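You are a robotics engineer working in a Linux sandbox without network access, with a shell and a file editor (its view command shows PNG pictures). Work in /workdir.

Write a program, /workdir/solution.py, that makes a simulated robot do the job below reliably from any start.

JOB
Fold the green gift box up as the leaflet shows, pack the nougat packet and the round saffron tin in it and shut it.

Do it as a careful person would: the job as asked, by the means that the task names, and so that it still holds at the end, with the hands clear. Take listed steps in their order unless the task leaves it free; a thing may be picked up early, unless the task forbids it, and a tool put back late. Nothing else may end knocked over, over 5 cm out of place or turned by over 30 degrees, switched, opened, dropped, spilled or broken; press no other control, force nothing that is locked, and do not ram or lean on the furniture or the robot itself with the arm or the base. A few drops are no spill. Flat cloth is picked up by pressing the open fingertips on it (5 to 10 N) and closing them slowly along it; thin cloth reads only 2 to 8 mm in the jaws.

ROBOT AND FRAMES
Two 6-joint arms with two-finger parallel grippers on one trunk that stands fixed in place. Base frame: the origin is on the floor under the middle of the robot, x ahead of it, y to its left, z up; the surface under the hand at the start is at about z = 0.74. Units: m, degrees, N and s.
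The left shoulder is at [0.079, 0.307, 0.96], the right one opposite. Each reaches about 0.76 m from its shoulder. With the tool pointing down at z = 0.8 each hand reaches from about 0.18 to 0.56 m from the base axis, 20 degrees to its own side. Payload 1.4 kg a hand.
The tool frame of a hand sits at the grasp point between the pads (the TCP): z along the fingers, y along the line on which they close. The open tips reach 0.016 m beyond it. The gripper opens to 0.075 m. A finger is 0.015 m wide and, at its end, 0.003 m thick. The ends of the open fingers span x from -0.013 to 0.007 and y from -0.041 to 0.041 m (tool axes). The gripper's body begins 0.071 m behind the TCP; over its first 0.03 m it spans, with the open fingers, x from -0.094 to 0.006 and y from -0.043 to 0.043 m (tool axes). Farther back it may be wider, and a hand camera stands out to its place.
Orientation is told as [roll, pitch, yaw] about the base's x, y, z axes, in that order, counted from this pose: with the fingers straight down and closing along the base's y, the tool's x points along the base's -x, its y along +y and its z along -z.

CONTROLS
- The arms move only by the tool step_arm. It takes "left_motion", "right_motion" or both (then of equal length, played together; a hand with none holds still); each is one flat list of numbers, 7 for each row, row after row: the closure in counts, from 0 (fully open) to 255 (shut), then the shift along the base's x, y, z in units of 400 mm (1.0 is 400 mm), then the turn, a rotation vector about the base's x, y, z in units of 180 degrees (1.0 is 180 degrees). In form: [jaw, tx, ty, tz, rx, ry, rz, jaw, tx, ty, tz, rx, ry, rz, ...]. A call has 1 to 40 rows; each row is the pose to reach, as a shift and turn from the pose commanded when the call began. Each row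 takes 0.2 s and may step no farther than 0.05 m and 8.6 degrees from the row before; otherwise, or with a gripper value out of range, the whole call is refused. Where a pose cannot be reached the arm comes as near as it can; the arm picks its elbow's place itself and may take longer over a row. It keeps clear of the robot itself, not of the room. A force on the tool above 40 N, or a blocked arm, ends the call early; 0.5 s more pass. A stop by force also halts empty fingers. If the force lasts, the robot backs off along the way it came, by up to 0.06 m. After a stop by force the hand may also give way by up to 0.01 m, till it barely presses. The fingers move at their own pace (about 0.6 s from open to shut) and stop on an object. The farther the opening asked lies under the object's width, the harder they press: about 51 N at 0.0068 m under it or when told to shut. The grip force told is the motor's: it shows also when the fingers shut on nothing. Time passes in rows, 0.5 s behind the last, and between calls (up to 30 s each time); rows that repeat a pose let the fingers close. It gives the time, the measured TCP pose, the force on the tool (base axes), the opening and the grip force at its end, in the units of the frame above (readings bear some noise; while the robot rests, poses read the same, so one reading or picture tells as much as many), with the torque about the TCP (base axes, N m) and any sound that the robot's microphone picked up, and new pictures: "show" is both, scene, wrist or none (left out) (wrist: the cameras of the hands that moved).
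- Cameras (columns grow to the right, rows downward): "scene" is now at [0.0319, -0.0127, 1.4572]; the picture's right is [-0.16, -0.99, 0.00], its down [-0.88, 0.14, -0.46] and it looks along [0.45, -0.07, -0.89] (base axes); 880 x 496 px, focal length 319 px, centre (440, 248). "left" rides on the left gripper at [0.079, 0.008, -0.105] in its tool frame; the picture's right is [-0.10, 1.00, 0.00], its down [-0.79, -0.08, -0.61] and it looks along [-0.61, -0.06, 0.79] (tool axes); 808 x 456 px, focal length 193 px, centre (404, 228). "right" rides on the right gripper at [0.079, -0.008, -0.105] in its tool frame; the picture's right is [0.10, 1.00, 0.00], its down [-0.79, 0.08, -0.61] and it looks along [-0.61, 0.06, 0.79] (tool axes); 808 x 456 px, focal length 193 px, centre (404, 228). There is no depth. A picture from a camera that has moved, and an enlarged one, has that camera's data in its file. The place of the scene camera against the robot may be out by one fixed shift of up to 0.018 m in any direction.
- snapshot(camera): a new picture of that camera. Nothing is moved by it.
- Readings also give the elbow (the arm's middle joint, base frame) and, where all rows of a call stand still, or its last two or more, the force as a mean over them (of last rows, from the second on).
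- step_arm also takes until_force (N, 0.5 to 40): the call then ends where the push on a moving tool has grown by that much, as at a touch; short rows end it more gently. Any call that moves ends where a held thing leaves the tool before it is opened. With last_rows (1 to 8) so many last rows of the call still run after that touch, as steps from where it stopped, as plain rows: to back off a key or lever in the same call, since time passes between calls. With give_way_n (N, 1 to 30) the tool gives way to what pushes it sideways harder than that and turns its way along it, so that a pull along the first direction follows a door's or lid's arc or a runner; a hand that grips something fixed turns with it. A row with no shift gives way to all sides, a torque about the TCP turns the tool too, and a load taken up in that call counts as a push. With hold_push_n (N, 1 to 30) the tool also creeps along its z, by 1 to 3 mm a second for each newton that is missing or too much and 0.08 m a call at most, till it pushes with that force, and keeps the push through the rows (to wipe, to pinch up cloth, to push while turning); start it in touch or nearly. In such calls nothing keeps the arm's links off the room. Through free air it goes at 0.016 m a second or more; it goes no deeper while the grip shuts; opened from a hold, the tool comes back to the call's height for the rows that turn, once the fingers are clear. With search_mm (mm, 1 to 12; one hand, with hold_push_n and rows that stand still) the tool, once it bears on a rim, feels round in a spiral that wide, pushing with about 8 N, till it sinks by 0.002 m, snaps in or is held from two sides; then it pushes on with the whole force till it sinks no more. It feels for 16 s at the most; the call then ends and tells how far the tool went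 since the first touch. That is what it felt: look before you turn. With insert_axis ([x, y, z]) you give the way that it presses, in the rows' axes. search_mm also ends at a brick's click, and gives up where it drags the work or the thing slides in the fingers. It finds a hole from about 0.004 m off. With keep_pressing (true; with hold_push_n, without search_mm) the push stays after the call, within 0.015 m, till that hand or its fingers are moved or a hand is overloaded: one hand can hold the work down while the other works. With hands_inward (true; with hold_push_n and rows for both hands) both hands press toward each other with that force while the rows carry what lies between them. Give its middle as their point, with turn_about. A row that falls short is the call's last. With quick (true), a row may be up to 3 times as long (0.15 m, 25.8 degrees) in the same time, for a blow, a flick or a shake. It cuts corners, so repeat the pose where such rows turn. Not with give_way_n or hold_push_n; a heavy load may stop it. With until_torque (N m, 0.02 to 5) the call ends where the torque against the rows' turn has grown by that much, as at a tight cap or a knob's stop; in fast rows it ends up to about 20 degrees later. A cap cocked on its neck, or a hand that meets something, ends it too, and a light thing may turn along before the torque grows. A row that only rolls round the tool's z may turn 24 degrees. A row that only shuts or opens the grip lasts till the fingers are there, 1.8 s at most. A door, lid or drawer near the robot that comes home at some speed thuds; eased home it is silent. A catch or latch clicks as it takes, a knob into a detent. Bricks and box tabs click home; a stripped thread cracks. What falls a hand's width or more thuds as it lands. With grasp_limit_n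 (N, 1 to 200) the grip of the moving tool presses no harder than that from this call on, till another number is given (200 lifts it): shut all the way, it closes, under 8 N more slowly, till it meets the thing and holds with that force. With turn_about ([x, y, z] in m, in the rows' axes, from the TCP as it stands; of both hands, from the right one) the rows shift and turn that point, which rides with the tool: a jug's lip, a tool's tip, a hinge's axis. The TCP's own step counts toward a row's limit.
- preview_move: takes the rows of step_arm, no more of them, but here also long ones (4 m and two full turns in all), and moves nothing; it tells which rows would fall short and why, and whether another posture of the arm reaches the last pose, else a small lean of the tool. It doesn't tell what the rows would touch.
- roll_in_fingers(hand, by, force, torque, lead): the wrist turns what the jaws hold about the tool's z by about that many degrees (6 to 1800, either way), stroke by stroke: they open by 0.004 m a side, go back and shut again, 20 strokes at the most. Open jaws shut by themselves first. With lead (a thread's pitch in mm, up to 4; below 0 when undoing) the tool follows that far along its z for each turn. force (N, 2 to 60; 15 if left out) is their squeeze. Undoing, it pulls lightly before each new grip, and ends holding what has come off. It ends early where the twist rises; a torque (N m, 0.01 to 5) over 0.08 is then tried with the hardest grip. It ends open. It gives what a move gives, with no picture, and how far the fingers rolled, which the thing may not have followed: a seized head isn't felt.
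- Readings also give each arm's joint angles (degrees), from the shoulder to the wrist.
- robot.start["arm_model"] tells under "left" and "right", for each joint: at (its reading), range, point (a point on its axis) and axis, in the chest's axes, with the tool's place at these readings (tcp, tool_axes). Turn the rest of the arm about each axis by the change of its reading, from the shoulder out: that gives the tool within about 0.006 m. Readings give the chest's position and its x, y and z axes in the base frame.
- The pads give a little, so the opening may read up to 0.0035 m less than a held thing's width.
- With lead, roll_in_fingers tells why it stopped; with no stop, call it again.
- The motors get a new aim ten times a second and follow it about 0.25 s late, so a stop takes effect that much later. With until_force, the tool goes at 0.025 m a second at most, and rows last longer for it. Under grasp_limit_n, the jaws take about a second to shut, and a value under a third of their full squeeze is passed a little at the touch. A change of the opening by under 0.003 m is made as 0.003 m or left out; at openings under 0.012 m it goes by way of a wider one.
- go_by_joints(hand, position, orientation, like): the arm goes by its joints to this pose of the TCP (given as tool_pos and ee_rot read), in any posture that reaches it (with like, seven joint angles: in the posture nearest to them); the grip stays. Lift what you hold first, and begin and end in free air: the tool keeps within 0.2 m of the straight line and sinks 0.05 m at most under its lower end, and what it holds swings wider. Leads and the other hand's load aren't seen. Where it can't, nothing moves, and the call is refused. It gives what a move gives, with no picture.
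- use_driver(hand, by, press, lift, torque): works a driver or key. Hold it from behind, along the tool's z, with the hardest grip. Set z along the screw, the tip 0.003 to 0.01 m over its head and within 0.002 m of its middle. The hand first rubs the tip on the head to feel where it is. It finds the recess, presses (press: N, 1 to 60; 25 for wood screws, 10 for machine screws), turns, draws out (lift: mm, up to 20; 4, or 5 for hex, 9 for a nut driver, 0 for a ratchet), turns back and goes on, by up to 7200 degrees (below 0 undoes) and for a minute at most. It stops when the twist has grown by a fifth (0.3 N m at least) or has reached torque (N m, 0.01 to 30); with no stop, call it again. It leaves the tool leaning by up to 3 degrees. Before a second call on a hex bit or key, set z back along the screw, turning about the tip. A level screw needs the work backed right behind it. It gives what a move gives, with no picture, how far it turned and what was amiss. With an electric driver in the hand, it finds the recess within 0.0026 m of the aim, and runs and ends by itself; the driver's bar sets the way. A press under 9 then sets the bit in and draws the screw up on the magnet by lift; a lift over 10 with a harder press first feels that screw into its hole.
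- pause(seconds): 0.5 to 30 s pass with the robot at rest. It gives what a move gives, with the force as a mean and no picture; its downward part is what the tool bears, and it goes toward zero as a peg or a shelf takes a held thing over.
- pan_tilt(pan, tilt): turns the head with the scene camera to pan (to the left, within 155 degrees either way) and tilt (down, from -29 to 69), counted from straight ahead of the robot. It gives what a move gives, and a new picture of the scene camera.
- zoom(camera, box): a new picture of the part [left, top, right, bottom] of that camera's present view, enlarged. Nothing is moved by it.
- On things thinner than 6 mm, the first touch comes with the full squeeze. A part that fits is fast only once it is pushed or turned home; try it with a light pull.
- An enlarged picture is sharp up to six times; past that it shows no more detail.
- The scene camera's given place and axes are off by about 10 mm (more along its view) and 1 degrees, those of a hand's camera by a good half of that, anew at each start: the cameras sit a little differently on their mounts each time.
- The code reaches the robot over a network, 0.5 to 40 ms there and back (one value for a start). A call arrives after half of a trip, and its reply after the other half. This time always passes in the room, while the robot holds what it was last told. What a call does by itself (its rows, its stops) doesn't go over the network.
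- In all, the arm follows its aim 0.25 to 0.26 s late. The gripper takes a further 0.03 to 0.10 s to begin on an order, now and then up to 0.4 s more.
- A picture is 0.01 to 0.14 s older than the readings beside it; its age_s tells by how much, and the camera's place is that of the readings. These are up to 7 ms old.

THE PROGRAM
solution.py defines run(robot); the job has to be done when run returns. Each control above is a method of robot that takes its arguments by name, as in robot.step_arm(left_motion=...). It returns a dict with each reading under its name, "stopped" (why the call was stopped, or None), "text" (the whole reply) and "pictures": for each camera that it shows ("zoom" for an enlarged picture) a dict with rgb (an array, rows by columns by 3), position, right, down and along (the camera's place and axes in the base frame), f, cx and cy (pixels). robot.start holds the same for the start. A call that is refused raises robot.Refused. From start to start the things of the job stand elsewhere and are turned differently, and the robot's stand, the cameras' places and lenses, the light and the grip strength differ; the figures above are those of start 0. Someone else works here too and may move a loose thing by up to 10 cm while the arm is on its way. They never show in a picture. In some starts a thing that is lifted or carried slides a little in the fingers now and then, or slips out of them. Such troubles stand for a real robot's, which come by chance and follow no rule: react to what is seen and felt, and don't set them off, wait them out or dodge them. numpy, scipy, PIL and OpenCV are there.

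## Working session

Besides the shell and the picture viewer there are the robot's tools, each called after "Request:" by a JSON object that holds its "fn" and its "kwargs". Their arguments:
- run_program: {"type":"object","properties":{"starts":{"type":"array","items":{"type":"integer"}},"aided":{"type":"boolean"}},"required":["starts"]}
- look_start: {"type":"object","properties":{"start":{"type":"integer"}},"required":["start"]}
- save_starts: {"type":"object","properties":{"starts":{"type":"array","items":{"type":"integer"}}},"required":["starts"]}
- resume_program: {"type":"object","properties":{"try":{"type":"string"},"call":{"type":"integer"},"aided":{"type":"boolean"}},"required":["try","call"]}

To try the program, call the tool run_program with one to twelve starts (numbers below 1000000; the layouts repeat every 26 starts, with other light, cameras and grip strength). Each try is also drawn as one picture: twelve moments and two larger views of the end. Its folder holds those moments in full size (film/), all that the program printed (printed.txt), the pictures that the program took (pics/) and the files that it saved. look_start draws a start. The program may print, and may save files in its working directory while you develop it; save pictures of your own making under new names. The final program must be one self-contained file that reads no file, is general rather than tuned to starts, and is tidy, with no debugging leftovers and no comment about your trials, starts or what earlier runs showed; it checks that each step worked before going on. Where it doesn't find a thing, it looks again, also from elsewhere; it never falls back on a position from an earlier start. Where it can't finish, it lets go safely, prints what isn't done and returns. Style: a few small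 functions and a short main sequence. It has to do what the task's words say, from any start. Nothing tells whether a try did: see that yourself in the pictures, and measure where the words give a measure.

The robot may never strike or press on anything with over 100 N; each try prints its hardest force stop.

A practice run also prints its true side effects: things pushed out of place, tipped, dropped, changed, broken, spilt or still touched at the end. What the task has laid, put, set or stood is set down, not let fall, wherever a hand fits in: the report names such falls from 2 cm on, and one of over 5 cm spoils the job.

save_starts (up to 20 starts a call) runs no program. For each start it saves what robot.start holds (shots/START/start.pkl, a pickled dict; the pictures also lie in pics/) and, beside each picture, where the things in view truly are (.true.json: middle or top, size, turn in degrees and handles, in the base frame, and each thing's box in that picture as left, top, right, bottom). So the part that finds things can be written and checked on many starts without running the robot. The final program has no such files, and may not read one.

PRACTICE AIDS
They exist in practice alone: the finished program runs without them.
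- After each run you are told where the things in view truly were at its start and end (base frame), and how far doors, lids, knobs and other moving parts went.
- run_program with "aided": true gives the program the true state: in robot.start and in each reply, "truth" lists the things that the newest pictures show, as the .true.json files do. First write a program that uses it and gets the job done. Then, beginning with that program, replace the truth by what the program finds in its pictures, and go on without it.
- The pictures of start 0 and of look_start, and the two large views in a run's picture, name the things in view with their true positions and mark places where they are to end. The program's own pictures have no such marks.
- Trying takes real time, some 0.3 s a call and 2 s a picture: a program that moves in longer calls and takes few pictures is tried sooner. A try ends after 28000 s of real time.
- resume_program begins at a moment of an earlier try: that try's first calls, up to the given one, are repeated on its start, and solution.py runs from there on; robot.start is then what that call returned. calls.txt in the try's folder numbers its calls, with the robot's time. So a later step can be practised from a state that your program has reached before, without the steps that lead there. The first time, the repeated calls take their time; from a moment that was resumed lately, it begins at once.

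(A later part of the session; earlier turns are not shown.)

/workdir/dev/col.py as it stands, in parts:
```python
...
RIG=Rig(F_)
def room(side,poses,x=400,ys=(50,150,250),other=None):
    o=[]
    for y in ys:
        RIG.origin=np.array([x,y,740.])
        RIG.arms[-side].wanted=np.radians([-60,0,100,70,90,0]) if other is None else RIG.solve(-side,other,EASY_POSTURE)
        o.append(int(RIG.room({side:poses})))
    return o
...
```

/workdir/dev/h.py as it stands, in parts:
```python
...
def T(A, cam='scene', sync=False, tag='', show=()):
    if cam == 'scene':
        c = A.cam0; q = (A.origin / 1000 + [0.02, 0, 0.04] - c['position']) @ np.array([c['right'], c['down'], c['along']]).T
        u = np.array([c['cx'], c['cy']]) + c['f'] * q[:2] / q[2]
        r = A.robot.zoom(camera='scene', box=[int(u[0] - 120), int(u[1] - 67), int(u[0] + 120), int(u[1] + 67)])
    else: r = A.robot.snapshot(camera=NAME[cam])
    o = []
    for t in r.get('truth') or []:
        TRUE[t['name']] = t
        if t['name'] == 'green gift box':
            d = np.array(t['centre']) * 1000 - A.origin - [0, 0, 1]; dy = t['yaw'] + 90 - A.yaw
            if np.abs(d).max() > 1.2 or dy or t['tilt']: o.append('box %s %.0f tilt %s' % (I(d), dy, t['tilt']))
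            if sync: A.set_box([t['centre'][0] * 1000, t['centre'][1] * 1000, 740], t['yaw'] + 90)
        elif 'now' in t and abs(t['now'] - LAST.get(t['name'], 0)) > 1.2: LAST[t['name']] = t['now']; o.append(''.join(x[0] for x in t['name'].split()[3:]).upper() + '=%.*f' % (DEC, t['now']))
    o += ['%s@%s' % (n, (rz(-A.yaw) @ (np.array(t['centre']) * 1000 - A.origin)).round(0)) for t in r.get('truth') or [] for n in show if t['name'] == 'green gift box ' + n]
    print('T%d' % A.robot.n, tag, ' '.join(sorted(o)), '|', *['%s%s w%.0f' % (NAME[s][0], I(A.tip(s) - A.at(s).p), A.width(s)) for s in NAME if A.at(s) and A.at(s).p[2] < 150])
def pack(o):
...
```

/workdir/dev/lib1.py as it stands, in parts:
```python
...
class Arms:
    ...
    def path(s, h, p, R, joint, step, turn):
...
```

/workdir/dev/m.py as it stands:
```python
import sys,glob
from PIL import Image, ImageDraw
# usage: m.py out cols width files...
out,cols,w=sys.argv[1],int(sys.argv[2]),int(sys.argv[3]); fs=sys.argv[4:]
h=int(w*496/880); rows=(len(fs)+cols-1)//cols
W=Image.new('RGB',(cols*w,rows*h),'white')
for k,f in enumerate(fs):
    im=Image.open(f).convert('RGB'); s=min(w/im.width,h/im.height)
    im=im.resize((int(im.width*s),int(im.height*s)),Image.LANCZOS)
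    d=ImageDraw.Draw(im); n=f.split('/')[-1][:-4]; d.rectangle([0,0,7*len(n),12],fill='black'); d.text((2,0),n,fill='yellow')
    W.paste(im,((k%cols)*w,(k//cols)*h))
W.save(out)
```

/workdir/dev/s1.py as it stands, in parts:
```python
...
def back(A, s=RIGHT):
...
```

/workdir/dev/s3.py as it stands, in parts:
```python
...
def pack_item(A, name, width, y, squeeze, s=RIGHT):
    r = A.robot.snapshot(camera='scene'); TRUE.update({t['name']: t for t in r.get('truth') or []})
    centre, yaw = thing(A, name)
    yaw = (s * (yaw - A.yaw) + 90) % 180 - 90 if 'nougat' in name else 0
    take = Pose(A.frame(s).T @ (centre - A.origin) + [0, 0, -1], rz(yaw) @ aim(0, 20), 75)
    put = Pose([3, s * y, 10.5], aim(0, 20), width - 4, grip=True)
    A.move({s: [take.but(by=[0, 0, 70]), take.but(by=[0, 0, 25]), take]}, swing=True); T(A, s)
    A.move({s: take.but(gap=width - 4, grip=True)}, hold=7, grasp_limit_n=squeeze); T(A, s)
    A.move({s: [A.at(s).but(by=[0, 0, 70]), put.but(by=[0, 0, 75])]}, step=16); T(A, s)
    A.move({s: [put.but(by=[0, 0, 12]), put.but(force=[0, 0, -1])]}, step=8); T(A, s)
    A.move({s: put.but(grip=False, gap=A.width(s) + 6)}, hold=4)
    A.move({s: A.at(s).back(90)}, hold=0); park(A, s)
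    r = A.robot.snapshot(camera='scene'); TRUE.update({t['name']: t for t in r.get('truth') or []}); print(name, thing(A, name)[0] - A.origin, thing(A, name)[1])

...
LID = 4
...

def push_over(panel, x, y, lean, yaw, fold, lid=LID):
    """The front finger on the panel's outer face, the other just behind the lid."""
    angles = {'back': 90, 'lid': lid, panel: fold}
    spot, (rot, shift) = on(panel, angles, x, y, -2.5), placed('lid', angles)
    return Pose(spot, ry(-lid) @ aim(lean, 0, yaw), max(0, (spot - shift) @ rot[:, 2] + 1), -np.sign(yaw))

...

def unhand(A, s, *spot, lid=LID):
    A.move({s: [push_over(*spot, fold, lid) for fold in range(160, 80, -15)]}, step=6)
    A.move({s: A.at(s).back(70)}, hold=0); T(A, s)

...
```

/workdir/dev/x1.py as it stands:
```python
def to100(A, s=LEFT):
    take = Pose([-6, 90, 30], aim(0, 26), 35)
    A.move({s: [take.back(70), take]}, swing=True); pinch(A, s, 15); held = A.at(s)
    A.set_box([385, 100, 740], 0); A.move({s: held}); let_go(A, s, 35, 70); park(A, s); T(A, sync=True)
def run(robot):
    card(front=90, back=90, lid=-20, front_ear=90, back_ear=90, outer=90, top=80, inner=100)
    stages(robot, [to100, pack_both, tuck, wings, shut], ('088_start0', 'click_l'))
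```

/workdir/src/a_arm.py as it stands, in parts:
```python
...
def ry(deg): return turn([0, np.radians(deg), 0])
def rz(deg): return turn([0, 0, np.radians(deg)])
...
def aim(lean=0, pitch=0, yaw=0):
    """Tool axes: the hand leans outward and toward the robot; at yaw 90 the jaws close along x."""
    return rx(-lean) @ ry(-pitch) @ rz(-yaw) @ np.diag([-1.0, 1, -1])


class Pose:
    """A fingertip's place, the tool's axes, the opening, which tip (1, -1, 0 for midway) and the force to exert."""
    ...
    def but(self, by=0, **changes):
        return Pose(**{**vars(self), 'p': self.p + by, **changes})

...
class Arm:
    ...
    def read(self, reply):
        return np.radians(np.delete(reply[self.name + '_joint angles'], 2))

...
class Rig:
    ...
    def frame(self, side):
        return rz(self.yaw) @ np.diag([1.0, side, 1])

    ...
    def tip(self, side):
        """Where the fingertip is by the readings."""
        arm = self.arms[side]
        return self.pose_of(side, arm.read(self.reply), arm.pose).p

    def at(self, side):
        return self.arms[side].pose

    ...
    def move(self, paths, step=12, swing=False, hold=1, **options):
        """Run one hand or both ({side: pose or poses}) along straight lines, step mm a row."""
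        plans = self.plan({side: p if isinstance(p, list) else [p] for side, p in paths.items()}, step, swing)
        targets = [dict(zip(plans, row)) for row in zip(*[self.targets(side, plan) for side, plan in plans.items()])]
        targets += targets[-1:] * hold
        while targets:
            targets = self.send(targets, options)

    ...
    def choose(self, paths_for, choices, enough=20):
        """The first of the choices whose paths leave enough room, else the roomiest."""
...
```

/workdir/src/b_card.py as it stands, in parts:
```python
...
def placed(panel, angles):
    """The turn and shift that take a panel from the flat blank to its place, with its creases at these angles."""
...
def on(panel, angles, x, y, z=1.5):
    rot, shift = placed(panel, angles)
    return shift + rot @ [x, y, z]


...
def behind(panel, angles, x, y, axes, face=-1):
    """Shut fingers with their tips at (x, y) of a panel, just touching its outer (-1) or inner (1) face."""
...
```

```bash
cd /workdir; cat > /tmp/a.py <<'E'
import sys; sys.path.insert(0,'dev')
from col import *
import glob,json
RIG.origin=np.array([0,0,740.]); RIG.arms[1].wanted=np.radians([20,0,100,70,90,0])
for k in range(13):
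    f=glob.glob('shots/%d/**/*scene*.true.json'%k,recursive=True)[0]; d=json.load(open(f)); d=d if isinstance(d,list) else d.get('things',d)
    d={t['name']:t for t in d}
    for f in glob.glob('shots/%d/**/*right*.true.json'%k,recursive=True):
        e=json.load(open(f)); e=e if isinstance(e,list) else e.get('things',e); d.update({t['name']:t for t in e})
    o=[k,np.array(d['green gift box']['centre'][:2])*1000]
    for n in ('nougat packet','round saffron tin'):
        if n not in d: continue
        c=np.array(d[n]['centre'])*1000; yaw=d[n]['yaw']; y0=(-yaw+90)%180-90
        ys=(y0,y0-180*np.sign(y0)) if 'nou' in n else (0,-45,-90)
        def rm(y):
            p=Pose([c[0],-c[1],15],rz(y)@aim(0,17),75); return int(RIG.room({-1:[p,p.but(by=[0,0,70])]}))
        o+=[n[:3],c[:2],[(int(y),rm(y)) for y in ys]]
    print(*o)
E
python3 /tmp/a.py
```

```text
0 [345.  50.] nou [ 385. -315.] [(75, 134), (-105, 23)] rou [ 296. -338.] [(0, -27), (-45, 9), (-90, 48)]
1 [395. 150.] nou [ 414. -289.] [(26, 103), (-154, -99)] rou [ 456. -206.] [(0, 132), (-45, 152), (-90, 111)]
2 [395.  50.] nou [ 522. -403.] [(-39, 107), (141, -99)] rou [ 464. -331.] [(0, 140), (-45, 140), (-90, 65)]
3 [345. 200.] nou [ 398. -141.] [(-9, 75), (171, -99)] rou [ 413. -233.] [(0, 89), (-45, 126), (-90, 112)]
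4 [295. 100.] nou [ 390. -328.] [(-45, 103), (135, -99)] rou [ 325. -262.] [(0, 1), (-45, 38), (-90, 103)]
5 [395. 250.] nou [ 516. -189.] [(-14, 136), (166, -99)] rou [492. -99.] [(0, 126), (-45, 128), (-90, 91)]
6 [345. 100.] nou [ 468. -291.] [(55, 132), (-125, -99)] rou [ 391. -344.] [(0, 67), (-45, 104), (-90, 55)]
7 [395. 100.] nou [ 407. -232.] [(4, 83), (-176, -99)] rou [ 400. -325.] [(0, 76), (-45, 113), (-90, 65)]
8 [445. 200.] nou [ 455. -159.] [(31, 133), (-149, -99)] rou [ 407. -238.] [(0, 83), (-45, 120), (-90, 110)]
9 [295. 150.] nou [ 326. -221.] [(37, 28), (-143, -99)] rou [ 270. -295.] [(0, -36), (-45, -16), (-90, 56)]
10 [445. 250.] nou [ 529. -126.] [(-44, 112), (136, -99)] rou [ 593. -193.] [(0, 74), (-45, 56), (-90, -99)]
11 [395. 150.] nou [ 467. -281.] [(-6, 143), (174, -99)] rou [ 457. -188.] [(0, 133), (-45, 152), (-90, 112)]
12 [345. 200.] nou [ 434. -145.] [(-9, 111), (171, -99)] rou [ 448. -237.] [(0, 124), (-45, 154), (-90, 108)]
```

```bash
cd /workdir; python3 - <<'E'
s=open('dev/s3.py').read()
a=s.index("    yaw = (s * (yaw"); b=s.index("    put = ")
s=s[:a]+'''    turns = [(s * (yaw - A.yaw) + 90) % 180 - 90] if 'nougat' in name else [0, -45, -90]
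    takes = [Pose(A.frame(s).T @ (centre - A.origin) + [0, 0, -1], rz(t) @ aim(0, pitch), 75) for pitch in (18, 10, 2) for t in turns]
    take = A.choose(lambda p: {s: [p, p.but(by=[0, 0, 70])]}, takes)
'''+s[b:]
s=s.replace("put = Pose([3, s * y, 10.5], aim(0, 20)","put = Pose([3, s * y, 10.5], aim(0, 18)")
open('dev/s3.py','w').write(s)
s=open('dev/x1.py').read()
s=s.replace("[to100, pack_both, tuck, wings, shut], ('088_start0', 'click_l')","[pack_both, tuck, wings, shut], ('089_start0', 'to100')")
open('dev/x1.py','w').write(s)
E
./b.sh src/a_arm.py src/b_card.py dev/h.py dev/s1.py dev/s2.py dev/s3.py dev/x1.py; python3 dev/dry.py 2>&1 | tail -1
```

```text
ok
```

Request:
{"fn": "resume_program", "kwargs": {"try": "089_start0", "call": 365, "aided": true}}

```text
start 0: the program ran to its end; ended at 817 s after 77 calls; force stops 0; side effects: gift box lid is still touched; gift box flap is still touched; picture: runs/090_start0/film.png
truly, at the start (base frame, m): green gift box middle [0.345, 0.05, 0.741], turned -90.0 degrees; nougat packet middle [0.385, -0.315, 0.756], turned -75.0 degrees; green gift box inside top [0.349, 0.05, 0.743], turned -90.0 degrees; round saffron tin middle [0.296, -0.338, 0.756], turned -75.0 degrees; sweets board middle [0.339, -0.327, 0.744], turned -75.0 degrees; green gift box left inner wall middle [0.345, 0.238, 0.741], turned to 0.0 degrees (shut 90.0, open 0.0); green gift box left wall top middle [0.345, 0.206, 0.741], turned to 0.0 degrees (shut 90.0, open 0.0); green gift box right inner wall middle [0.345, -0.138, 0.741], turned to 0.0 degrees (shut 90.0, open 0.0); green gift box left outer wall middle [0.345, 0.173, 0.741], turned to -0.0 degrees (shut 90.0, open 0.0); green gift box right wall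 top middle [0.345, -0.106, 0.741], turned to 0.0 degrees (shut 90.0, open 0.0); green gift box left front ear middle [0.26, 0.165, 0.741], turned to -0.0 degrees (shut 90.0, open 0.0); green gift box right outer wall middle [0.345, -0.073, 0.741], turned to -0.0 degrees (shut 90.0, open 0.0); green gift box left back ear middle [0.43, 0.165, 0.741], turned to 0.0 degrees (shut 90.0, open 0.0); green gift box right back ear middle [0.43, -0.065, 0.741], turned to 0.0 degrees (shut 90.0, open 0.0); green gift box right front ear middle [0.26, -0.065, 0.741], turned to -0.0 degrees (shut 90.0, open 0.0); green gift box right lid wing middle [0.516, -0.054, 0.741], turned to 0.0 degrees (shut 90.0, open 0.0)
truly, at the end (base frame, m): green gift box middle [0.292, 0.11, 0.741], turned -100.0 degrees; nougat packet middle [0.292, 0.132, 0.751], turned -8.0 degrees; green gift box inside top [0.295, 0.11, 0.743], turned -100.0 degrees; round saffron tin middle [0.269, 0.07, 0.751], turned -172.0 degrees; green gift box tuck flap middle [0.303, 0.108, 0.929], turned to 7.6 degrees (shut 90.0, open 0.0); green gift box lid middle [0.33, 0.104, 0.853], turned to 16.1 degrees (shut 90.0, open 0.0); green gift box right lid wing middle [0.31, 0.002, 0.853], turned to 4.6 degrees (shut 90.0, open 0.0); green gift box left lid wing middle [0.347, 0.206, 0.854], turned to 1.3 degrees (shut 90.0, open 0.0); green gift box back wall middle [0.347, 0.101, 0.771], turned to 91.3 degrees (shut 90.0, open 0.0); green gift box right back ear middle [0.307, 0.016, 0.769], turned to 89.5 degrees (shut 90.0, open 0.0); green gift box right wall top middle [0.276, 0.021, 0.801], turned to 78.1 degrees (shut 90.0, open 0.0); green gift box left wall top middle [0.307, 0.199, 0.801], turned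 to 81.8 degrees (shut 90.0, open 0.0); green gift box right inner wall middle [0.277, 0.025, 0.773], turned to 101.0 degrees (shut 90.0, open 0.0); green gift box right outer wall middle [0.276, 0.018, 0.771], turned to 89.7 degrees (shut 90.0, open 0.0); green gift box left inner wall middle [0.306, 0.195, 0.772], turned to 97.4 degrees (shut 90.0, open 0.0); green gift box left outer wall middle [0.307, 0.202, 0.771], turned to 89.6 degrees (shut 90.0, open 0.0)
truly, parts that move: green gift box left inner wall turns from 90 (shut) to 0 (open) degrees: 0 at the start, 0 to 98.8 on the way, 97.4 at the end; green gift box left wall top turns from 90 (shut) to 0 (open) degrees: 0 at the start, 0 to 81.8 on the way, 81.8 at the end; green gift box right inner wall turns from 90 (shut) to 0 (open) degrees: 0 at the start, 0 to 101 on the way, 101 at the end; green gift box left outer wall turns from 90 (shut) to 0 (open) degrees: -0 at the start, -0 to 89.7 on the way, 89.6 at the end; green gift box right wall top turns from 90 (shut) to 0 (open) degrees: 0 at the start, 0 to 78.2 on the way, 78.1 at the end; green gift box left front ear turns from 90 (shut) to 0 (open) degrees: -0 at the start, -0 to 89.5 on the way, 89.5 at the end; green gift box right outer wall turns from 90 (shut) to 0 (open) degrees: -0 at the start, -0 to 89.7 on the way, 89.7 at the end; green gift box left back ear turns from 90 (shut) to 0 (open) degrees: 0 at the start, 0 to 0 on the way, 0 at the end
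T368  L=-20 LIW=98 LOW=90 LWT=82 RFE=90 RIW=101 RLW=-3 ROW=90 RWT=78 | r(-2,0,0) w74
T370   | r(-2,1,-1) w51
T372  BW=89 FW=89 LFE=90 box (4,2,0) 2 tilt 0 | r(-4,1,-10) w51
T374  box (4,2,0) 2 tilt 0 | r(-6,4,1) w51
nougat packet [ 6. 25. 11.] -1.0
T381  L=-21 box (4,2,0) 2 tilt 0 | r(-1,-2,0) w75
T383  box (4,2,0) 2 tilt 0 | r(-1,-3,-1) w51
T385  box (4,2,0) 2 tilt 0 | r(-1,1,-1) w51
T387  box (4,2,0) 2 tilt 0 | r(-3,3,0) w51
round saffron tin [ -6. -33.  11.] -166.0
== pack_both ends at call 391
T394  L=-7 box (11,4,1) 0 tilt 0 | l(-3,0,-1) w2
T396  BW=91 L=1 box (-2,3,0) 0 tilt 0 | l(-3,0,-5) w2
T398   | l(-3,0,-5) w2
T400  L=4 TF=8 box (0,2,0) -1 tilt 0 | l(-4,0,-5) w2
T402  L=6 TF=15 box (0,2,0) -2 tilt 0 | l(-6,0,-6) w2
T404  LLW=2 TF=19 box (0,3,0) -2 tilt 0 | l(-5,1,-5) w2 r(19,-8,20) w20
T406  box (0,3,0) -2 tilt 0 | l(-5,1,-5) w2 r(18,-7,16) w0
T409  L=4 TF=8 box (-2,0,1) -2 tilt 0 | l(-6,-2,-5) w2
== tuck ends at call 410
T412  box (-2,1,0) -1 tilt 0 | l(-5,-1,-5) w2 r(0,0,0) w0
T414  RLW=11 box (-2,1,1) -2 tilt 0 | l(-5,-1,-5) w2 r(8,6,-2) w23
T416  RLW=18 box (-4,6,0) -2 tilt 0 | l(-7,2,-5) w2 r(23,11,0) w38
T418  box (-2,9,0) -2 tilt 0 | l(-6,5,-5) w2 r(15,8,2) w18
T420  RLW=15 box (-1,9,1) -2 tilt 0 | l(-5,5,-5) w2 r(8,2,1) w0
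T425  L=1 RBE=90 RLW=6 box (-8,13,0) -6 tilt 0 | l(-2,0,-3) w0 r(3,4,-13) w0
T427  LLW=3 RLW=5 box (-24,9,0) 1 tilt 0 | l(0,0,-3) w23 r(2,5,-14) w0
T429  box (-40,2,0) 8 tilt 0 | l(0,1,-2) w38 r(2,5,-15) w0
T431  LLW=1 box (-42,2,0) 8 tilt 0 | l(2,1,-1) w19 r(1,4,-15) w0
T433  box (-42,2,0) 8 tilt 0 | l(2,0,-2) w0 r(1,4,-15) w0
T436  box (-42,2,0) 8 tilt 0 | l(2,0,-1) w37 r(1,4,-16) w0
T438  L=-1 box (-43,3,0) 8 tilt 0 | r(0,5,-16) w0
== wings ends at call 438
T440  L=9 RLW=8 box (-33,14,0) -17 tilt 0 | r(9,6,-11) w0
T442  L=16 RLW=5 box (-15,-6,0) 0 tilt 0 | l(7,8,8) w56 r(7,6,-12) w0
FAILED the right hand cannot reach [25. 49. 95.] [('shut', 668), ('unhand', 637), ('move', 234), ('plan', 190)]
```

```bash
cd /workdir; ls runs/090_start0/pics/*.png | sed 's/.*\///' | tr '\n' ' '; fs=$(ls runs/090_start0/pics/*right.png | tail -n +9 | head -9); python3 dev/m.py pics/a.png 3 560 $fs
```

```text
434_zoom.png 435_scene.png 437_right.png 439_right.png 441_right.png 443_right.png 447_scene.png 448_scene.png 450_right.png 452_right.png 454_right.png 456_right.png 460_scene.png 463_left.png 465_zoom.png 467_right.png 469_right.png 471_right.png 473_right.png 475_right.png 478_right.png 482_right.png 484_right.png 486_right.png 488_right.png 490_right.png 495_left.png 497_left.png 499_left.png 501_left.png 503_left.png 506_left.png 508_zoom.png 510_zoom.png 513_left.png 
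```

View /workdir/pics/a.png

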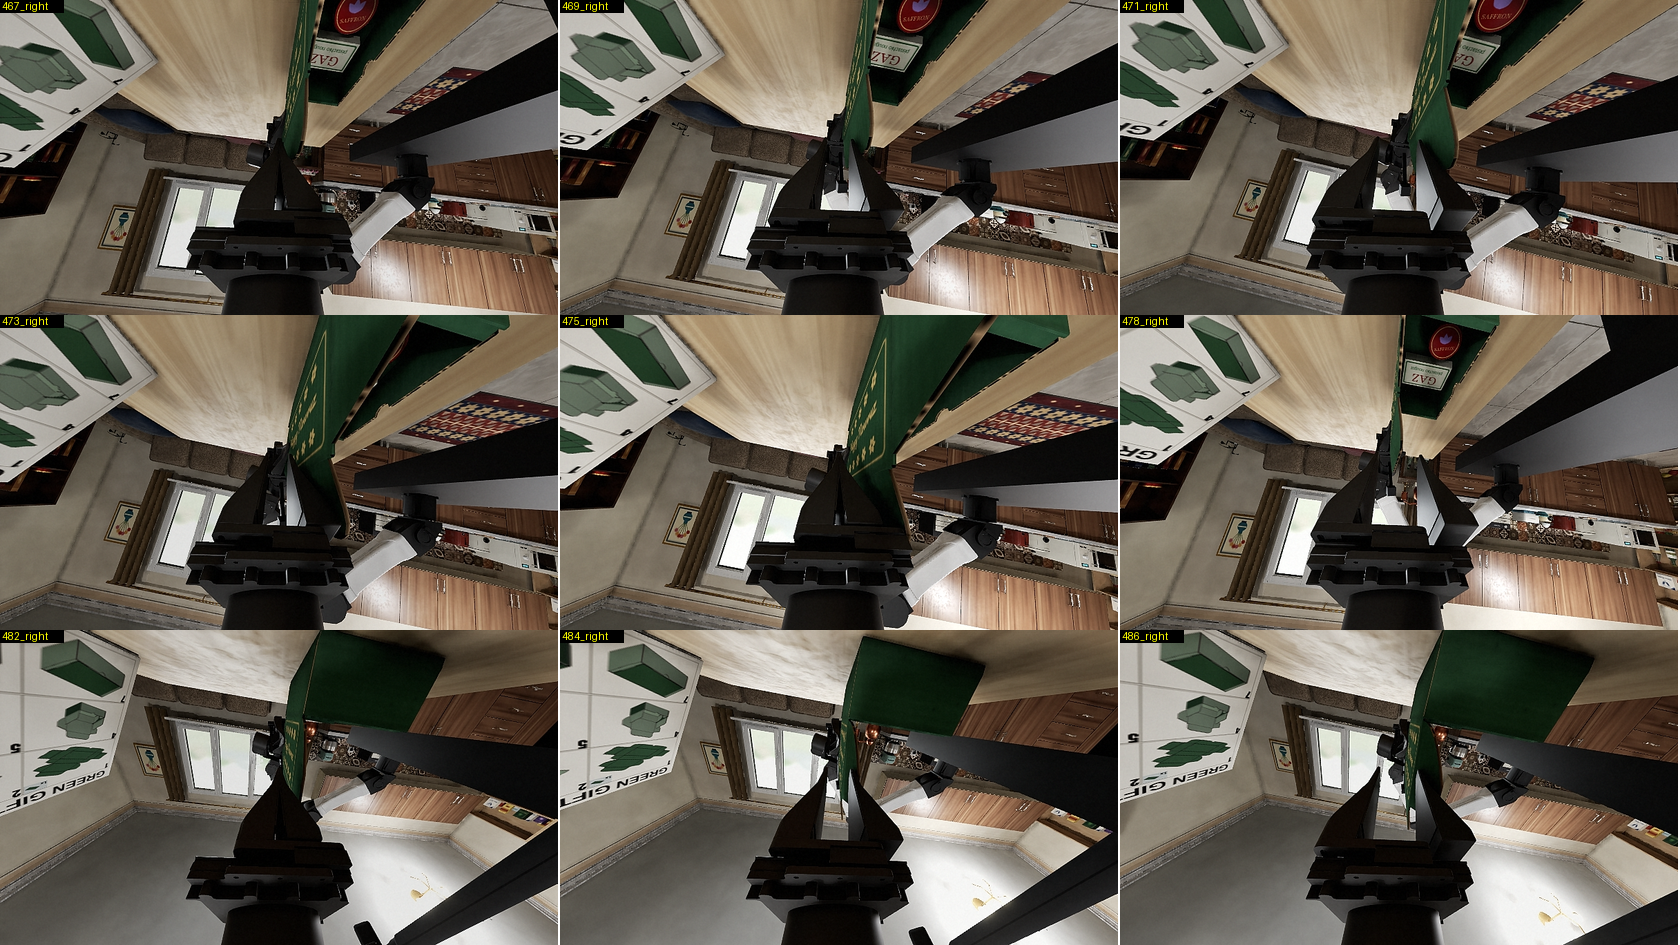

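```bash
cd /workdir; python3 - <<'E'
s=open('dev/s3.py').read()
a=s.index("def push_over"); b=s.index("def unhand")
s=s[:a]+'''def push_over(panel, x, y, lean, yaw, fold, lid=LID, force=0):
    """The front finger on the panel's outer face, the other just behind the lid."""
    angles = {'back': 90, 'lid': lid, panel: fold}
    spot, (rot, shift) = on(panel, angles, x, y, -2.5), placed('lid', angles)
    return Pose(spot, ry(-lid) @ aim(lean, 0, yaw), max(0, (spot - shift) @ rot[:, 2] + 1), -np.sign(yaw), placed(panel, angles)[0] @ [0, 0, force])

def bend(A, s, pose_at, stages, force, most):
    """Follow a crease's arc stage by stage, pushing harder wherever the finger falls behind."""
    for angles in stages:
        for _ in range(3):
            A.move({s: [pose_at(a, force) for a in angles]}, step=6)
            lag = (A.at(s).p - A.tip(s)) @ pose_at(angles[-1], 1).force
            T(A, s, tag='%d f%.1f lag%.0f' % (angles[-1], force, lag))
            force, angles = np.clip(force + 0.22 * lag, 0.3, most), angles[-1:]
            if lag < 5 or force == most: break
    return force

def fold_flat(A, s, *spot):
    start = push_over(*spot, -20)
    A.move({s: [start.back(60), start, push_over(*spot, 0)]}, swing=True)
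    bend(A, s, lambda a, f: push_over(*spot, a, force=f), [(15, 30), (45, 60), (75, 90), (105, 120), (135,)], 4, 12)
    A.move({s: push_over(*spot, 150).but(grip=True)}, hold=0, grasp_limit_n=200)
    A.move({s: push_over(*spot, 172).but(grip=True)}, hold=8); T(A, s)

'''+s[b:]
open('dev/s3.py','w').write(s)
s=open('dev/x1.py').read()
s=s.replace("[pack_both, tuck, wings, shut], ('089_start0', 'to100')","[tuck, wings], ('090_start0', 'pack_both')")
open('dev/x1.py','w').write(s)
s=open('dev/h.py').read()
s=s.replace("A.at(s).p[2] < 150","abs(A.at(s).p[1]) < 245")
open('dev/h.py','w').write(s)
E
./b.sh src/a_arm.py src/b_card.py dev/h.py dev/s1.py dev/s2.py dev/s3.py dev/x1.py; CHK=0 python3 dev/dry.py 2>&1 | tail -3
```

```text
[345, 50, 740.0]
ok
```

Request:
{"fn": "resume_program", "kwargs": {"try": "090_start0", "call": 391, "aided": true}}

```text
start 0: the program ran to its end; ended at 822 s after 71 calls; force stops 0; side effects: gift box lid is still touched; gift box right dust is still touched; picture: runs/091_start0/film.png
truly, at the start (base frame, m): green gift box middle [0.345, 0.05, 0.741], turned -90.0 degrees; nougat packet middle [0.385, -0.315, 0.756], turned -75.0 degrees; green gift box inside top [0.349, 0.05, 0.743], turned -90.0 degrees; round saffron tin middle [0.296, -0.338, 0.756], turned -75.0 degrees; sweets board middle [0.339, -0.327, 0.744], turned -75.0 degrees; green gift box left inner wall middle [0.345, 0.238, 0.741], turned to 0.0 degrees (shut 90.0, open 0.0); green gift box left wall top middle [0.345, 0.206, 0.741], turned to 0.0 degrees (shut 90.0, open 0.0); green gift box right inner wall middle [0.345, -0.138, 0.741], turned to 0.0 degrees (shut 90.0, open 0.0); green gift box left outer wall middle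 [0.345, 0.173, 0.741], turned to -0.0 degrees (shut 90.0, open 0.0); green gift box right wall top middle [0.345, -0.106, 0.741], turned to 0.0 degrees (shut 90.0, open 0.0); green gift box left front ear middle [0.26, 0.165, 0.741], turned to -0.0 degrees (shut 90.0, open 0.0); green gift box right outer wall middle [0.345, -0.073, 0.741], turned to -0.0 degrees (shut 90.0, open 0.0); green gift box left back ear middle [0.43, 0.165, 0.741], turned to 0.0 degrees (shut 90.0, open 0.0); green gift box right back ear middle [0.43, -0.065, 0.741], turned to 0.0 degrees (shut 90.0, open 0.0); green gift box right front ear middle [0.26, -0.065, 0.741], turned to -0.0 degrees (shut 90.0, open 0.0); green gift box right lid wing middle [0.516, -0.054, 0.741], turned to 0.0 degrees (shut 90.0, open 0.0)
truly, at the end (base frame, m): green gift box middle [0.356, 0.123, 0.742], turned -87.0 degrees; nougat packet middle [0.349, 0.144, 0.752], turned 4.0 degrees; green gift box inside top [0.36, 0.123, 0.743], turned -87.0 degrees; round saffron tin middle [0.337, 0.082, 0.752], turned -161.0 degrees; green gift box right lid wing middle [0.411, 0.065, 0.856], turned to 172.0 degrees (shut 90.0, open 0.0); green gift box right wall top middle [0.36, 0.033, 0.801], turned to 78.0 degrees (shut 90.0, open 0.0); green gift box lid middle [0.412, 0.126, 0.855], turned to 0.7 degrees (shut 90.0, open 0.0); green gift box right inner wall middle [0.36, 0.037, 0.773], turned to 101.2 degrees (shut 90.0, open 0.0); green gift box right outer wall middle [0.36, 0.03, 0.771], turned to 89.7 degrees (shut 90.0, open 0.0); green gift box tuck flap middle [0.407, 0.125, 0.936], turned to 7.1 degrees (shut 90.0, open 0.0); green gift box back wall middle [0.412, 0.126, 0.771], turned to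 90.1 degrees (shut 90.0, open 0.0); green gift box right front ear middle [0.328, 0.031, 0.77], turned to 89.5 degrees (shut 90.0, open 0.0); green gift box front wall middle [0.299, 0.12, 0.771], turned to 89.5 degrees (shut 90.0, open 0.0); green gift box left lid wing middle [0.404, 0.229, 0.856], turned to 7.6 degrees (shut 90.0, open 0.0); green gift box left wall top middle [0.352, 0.213, 0.801], turned to 81.9 degrees (shut 90.0, open 0.0); green gift box left inner wall middle [0.352, 0.209, 0.772], turned to 97.4 degrees (shut 90.0, open 0.0)
truly, parts that move: green gift box left inner wall turns from 90 (shut) to 0 (open) degrees: 0 at the start, 0 to 97.5 on the way, 97.4 at the end; green gift box left wall top turns from 90 (shut) to 0 (open) degrees: 0 at the start, 0 to 81.9 on the way, 81.9 at the end; green gift box right inner wall turns from 90 (shut) to 0 (open) degrees: 0 at the start, 0 to 101.2 on the way, 101.2 at the end; green gift box left outer wall turns from 90 (shut) to 0 (open) degrees: -0 at the start, -0 to 89.6 on the way, 89.6 at the end; green gift box right wall top turns from 90 (shut) to 0 (open) degrees: 0 at the start, 0 to 78.2 on the way, 78 at the end; green gift box left front ear turns from 90 (shut) to 0 (open) degrees: -0 at the start, -0 to 89.5 on the way, 89.5 at the end; green gift box right outer wall turns from 90 (shut) to 0 (open) degrees: -0 at the start, -0 to 89.7 on the way, 89.7 at the end; green gift box left back ear turns from 90 (shut) to 0 (open) degrees: 0 at the start, 0 to 0 on the way, 0 at the end
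T394  BW=90 FW=89 L=-7 LIW=98 LOW=90 LWT=82 RIW=101 RLW=-3 ROW=90 RWT=78 box (11,5,1) 0 tilt 0 | l(-3,0,-1) w2
T396  BW=91 L=0 box (-2,3,0) 0 tilt 0 | l(-3,0,-5) w2
T399 30 f4.0 lag1 L=5 LFE=90 TF=10 box (0,2,0) -2 tilt 0 | l(-5,0,-5) w2 r(1,-1,1) w17
T401 60 f4.3 lag12 LLW=2 TF=14 box (-1,2,0) -2 tilt 0 | l(-6,0,-6) w2 r(11,-1,7) w33
T403 60 f6.9 lag8 L=7 box (-1,2,0) -2 tilt 0 | l(-7,0,-5) w2 r(9,-1,4) w32
T405 60 f8.5 lag6 box (-1,2,0) -2 tilt 0 | l(-7,0,-5) w2 r(8,-1,3) w32
T407 90 f9.8 lag-4 L=9 LLW=3 TF=18 box (-1,3,0) -4 tilt 0 | l(-7,0,-6) w3 r(21,2,-3) w41
T409 120 f8.9 lag-30 L=8 TF=16 box (-1,3,0) -4 tilt 0 | l(-6,0,-5) w2 r(38,15,-11) w38
T411 135 f2.2 lag-26 TF=14 box (-1,3,0) -3 tilt 0 | l(-6,0,-6) w2 r(32,13,-2) w31
T414  L=5 TF=10 box (1,4,1) -2 tilt 0 | l(-4,1,-6) w2 r(14,7,9) w0
T417  L=4 LLW=2 TF=7 box (-2,2,1) -2 tilt 0 | l(-6,0,-6) w2 r(1,-1,0) w41
== tuck ends at call 418
T421 30 f4.0 lag-7 RFE=90 RLW=22 box (-4,3,1) -2 tilt 0 | l(-6,1,-5) w2 r(-8,0,-3) w17
T423 60 f2.5 lag3 RLW=38 box (-4,4,1) -3 tilt 0 | l(-6,1,-5) w2 r(-1,4,-1) w31
T425 90 f3.1 lag-1 RLW=83 box (-3,4,1) -2 tilt 0 | l(-6,1,-5) w2 r(-3,-1,-1) w38
T427 120 f2.9 lag-1 RLW=117 box (0,4,1) 0 tilt 0 | l(-5,2,-5) w2 r(2,0,-1) w34
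T429 135 f2.6 lag-3 LLW=0 RLW=134 box (1,4,1) 0 tilt 0 | l(-4,2,-5) w2 r(5,1,-1) w30
T432  L=3 RLW=172 box (3,10,0) 0 tilt 0 | l(-2,7,-5) w2 r(1,7,-2) w4
T438 30 f4.0 lag-1 LLW=15 box (-8,16,0) 2 tilt 0 | l(-2,2,-2) w17 r(-6,-1,-2) w4
T440 60 f3.8 lag8 L=1 LLW=16 box (-14,15,0) 4 tilt 0 | l(7,5,-1) w32 r(-10,-1,-2) w4
T442 60 f5.5 lag5 box (-15,15,1) 4 tilt 0 | l(5,3,-1) w32 r(-10,-1,-2) w4
T444 60 f6.7 lag3 box (-17,14,0) 5 tilt 0 | l(3,1,-1) w32 r(-12,-1,-2) w5
T446 90 f7.3 lag10 LLW=18 box (-21,12,1) 5 tilt 0 | l(8,10,0) w37 r(-14,1,-3) w5
T448 90 f9.4 lag7 box (-21,11,1) 5 tilt 0 | l(10,7,1) w40 r(-14,2,-3) w5
T450 90 f11.0 lag7 box (-21,11,1) 5 tilt 0 | l(10,7,1) w40 r(-14,2,-3) w5
T452 120 f12.0 lag-15 L=-0 LLW=22 box (-23,11,0) 6 tilt 0 | l(18,-7,11) w36 r(-15,2,-2) w5
T454 135 f8.6 lag-16 LLW=17 box (-23,12,0) 5 tilt 0 | l(20,-2,11) w30 r(-15,1,-2) w4
T457  LLW=14 box (-21,14,0) 4 tilt 0 | l(8,3,11) w0 r(-15,0,-2) w4
T460  LLW=8 box (-28,23,1) 4 tilt 0 | l(0,1,-2) w40 r(-19,-7,-3) w4
T462  BW=90 box (-27,24,1) 4 tilt 0 | l(0,1,0) w40 r(-17,-8,-2) w4
== wings ends at call 462
```

```bash
cd /workdir; fs=$(ls runs/091_start0/pics/*right.png | head -6 | tail -n +2); python3 - $fs <<'E'
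import sys
from PIL import Image
W=Image.new('RGB',(1650,900),'white')
for k,f in enumerate(sys.argv[1:]):
    im=Image.open(f).crop((290,60,560,360)).resize((405,450),Image.LANCZOS); W.paste(im,(k%4*410,k//4*450))
import glob
fs=sorted(glob.glob('runs/091_start0/film/*')); print(fs)
W.save('pics/a.png')
E
```

```text
['runs/091_start0/film/00_674s.png', 'runs/091_start0/film/01_674s.png', 'runs/091_start0/film/02_710s.png', 'runs/091_start0/film/03_710s.png', 'runs/091_start0/film/04_731s.png', 'runs/091_start0/film/05_731s.png', 'runs/091_start0/film/06_771s.png', 'runs/091_start0/film/07_771s.png', 'runs/091_start0/film/08_815s.png', 'runs/091_start0/film/09_815s.png', 'runs/091_start0/film/10_822s.png', 'runs/091_start0/film/11_822s.png']
```

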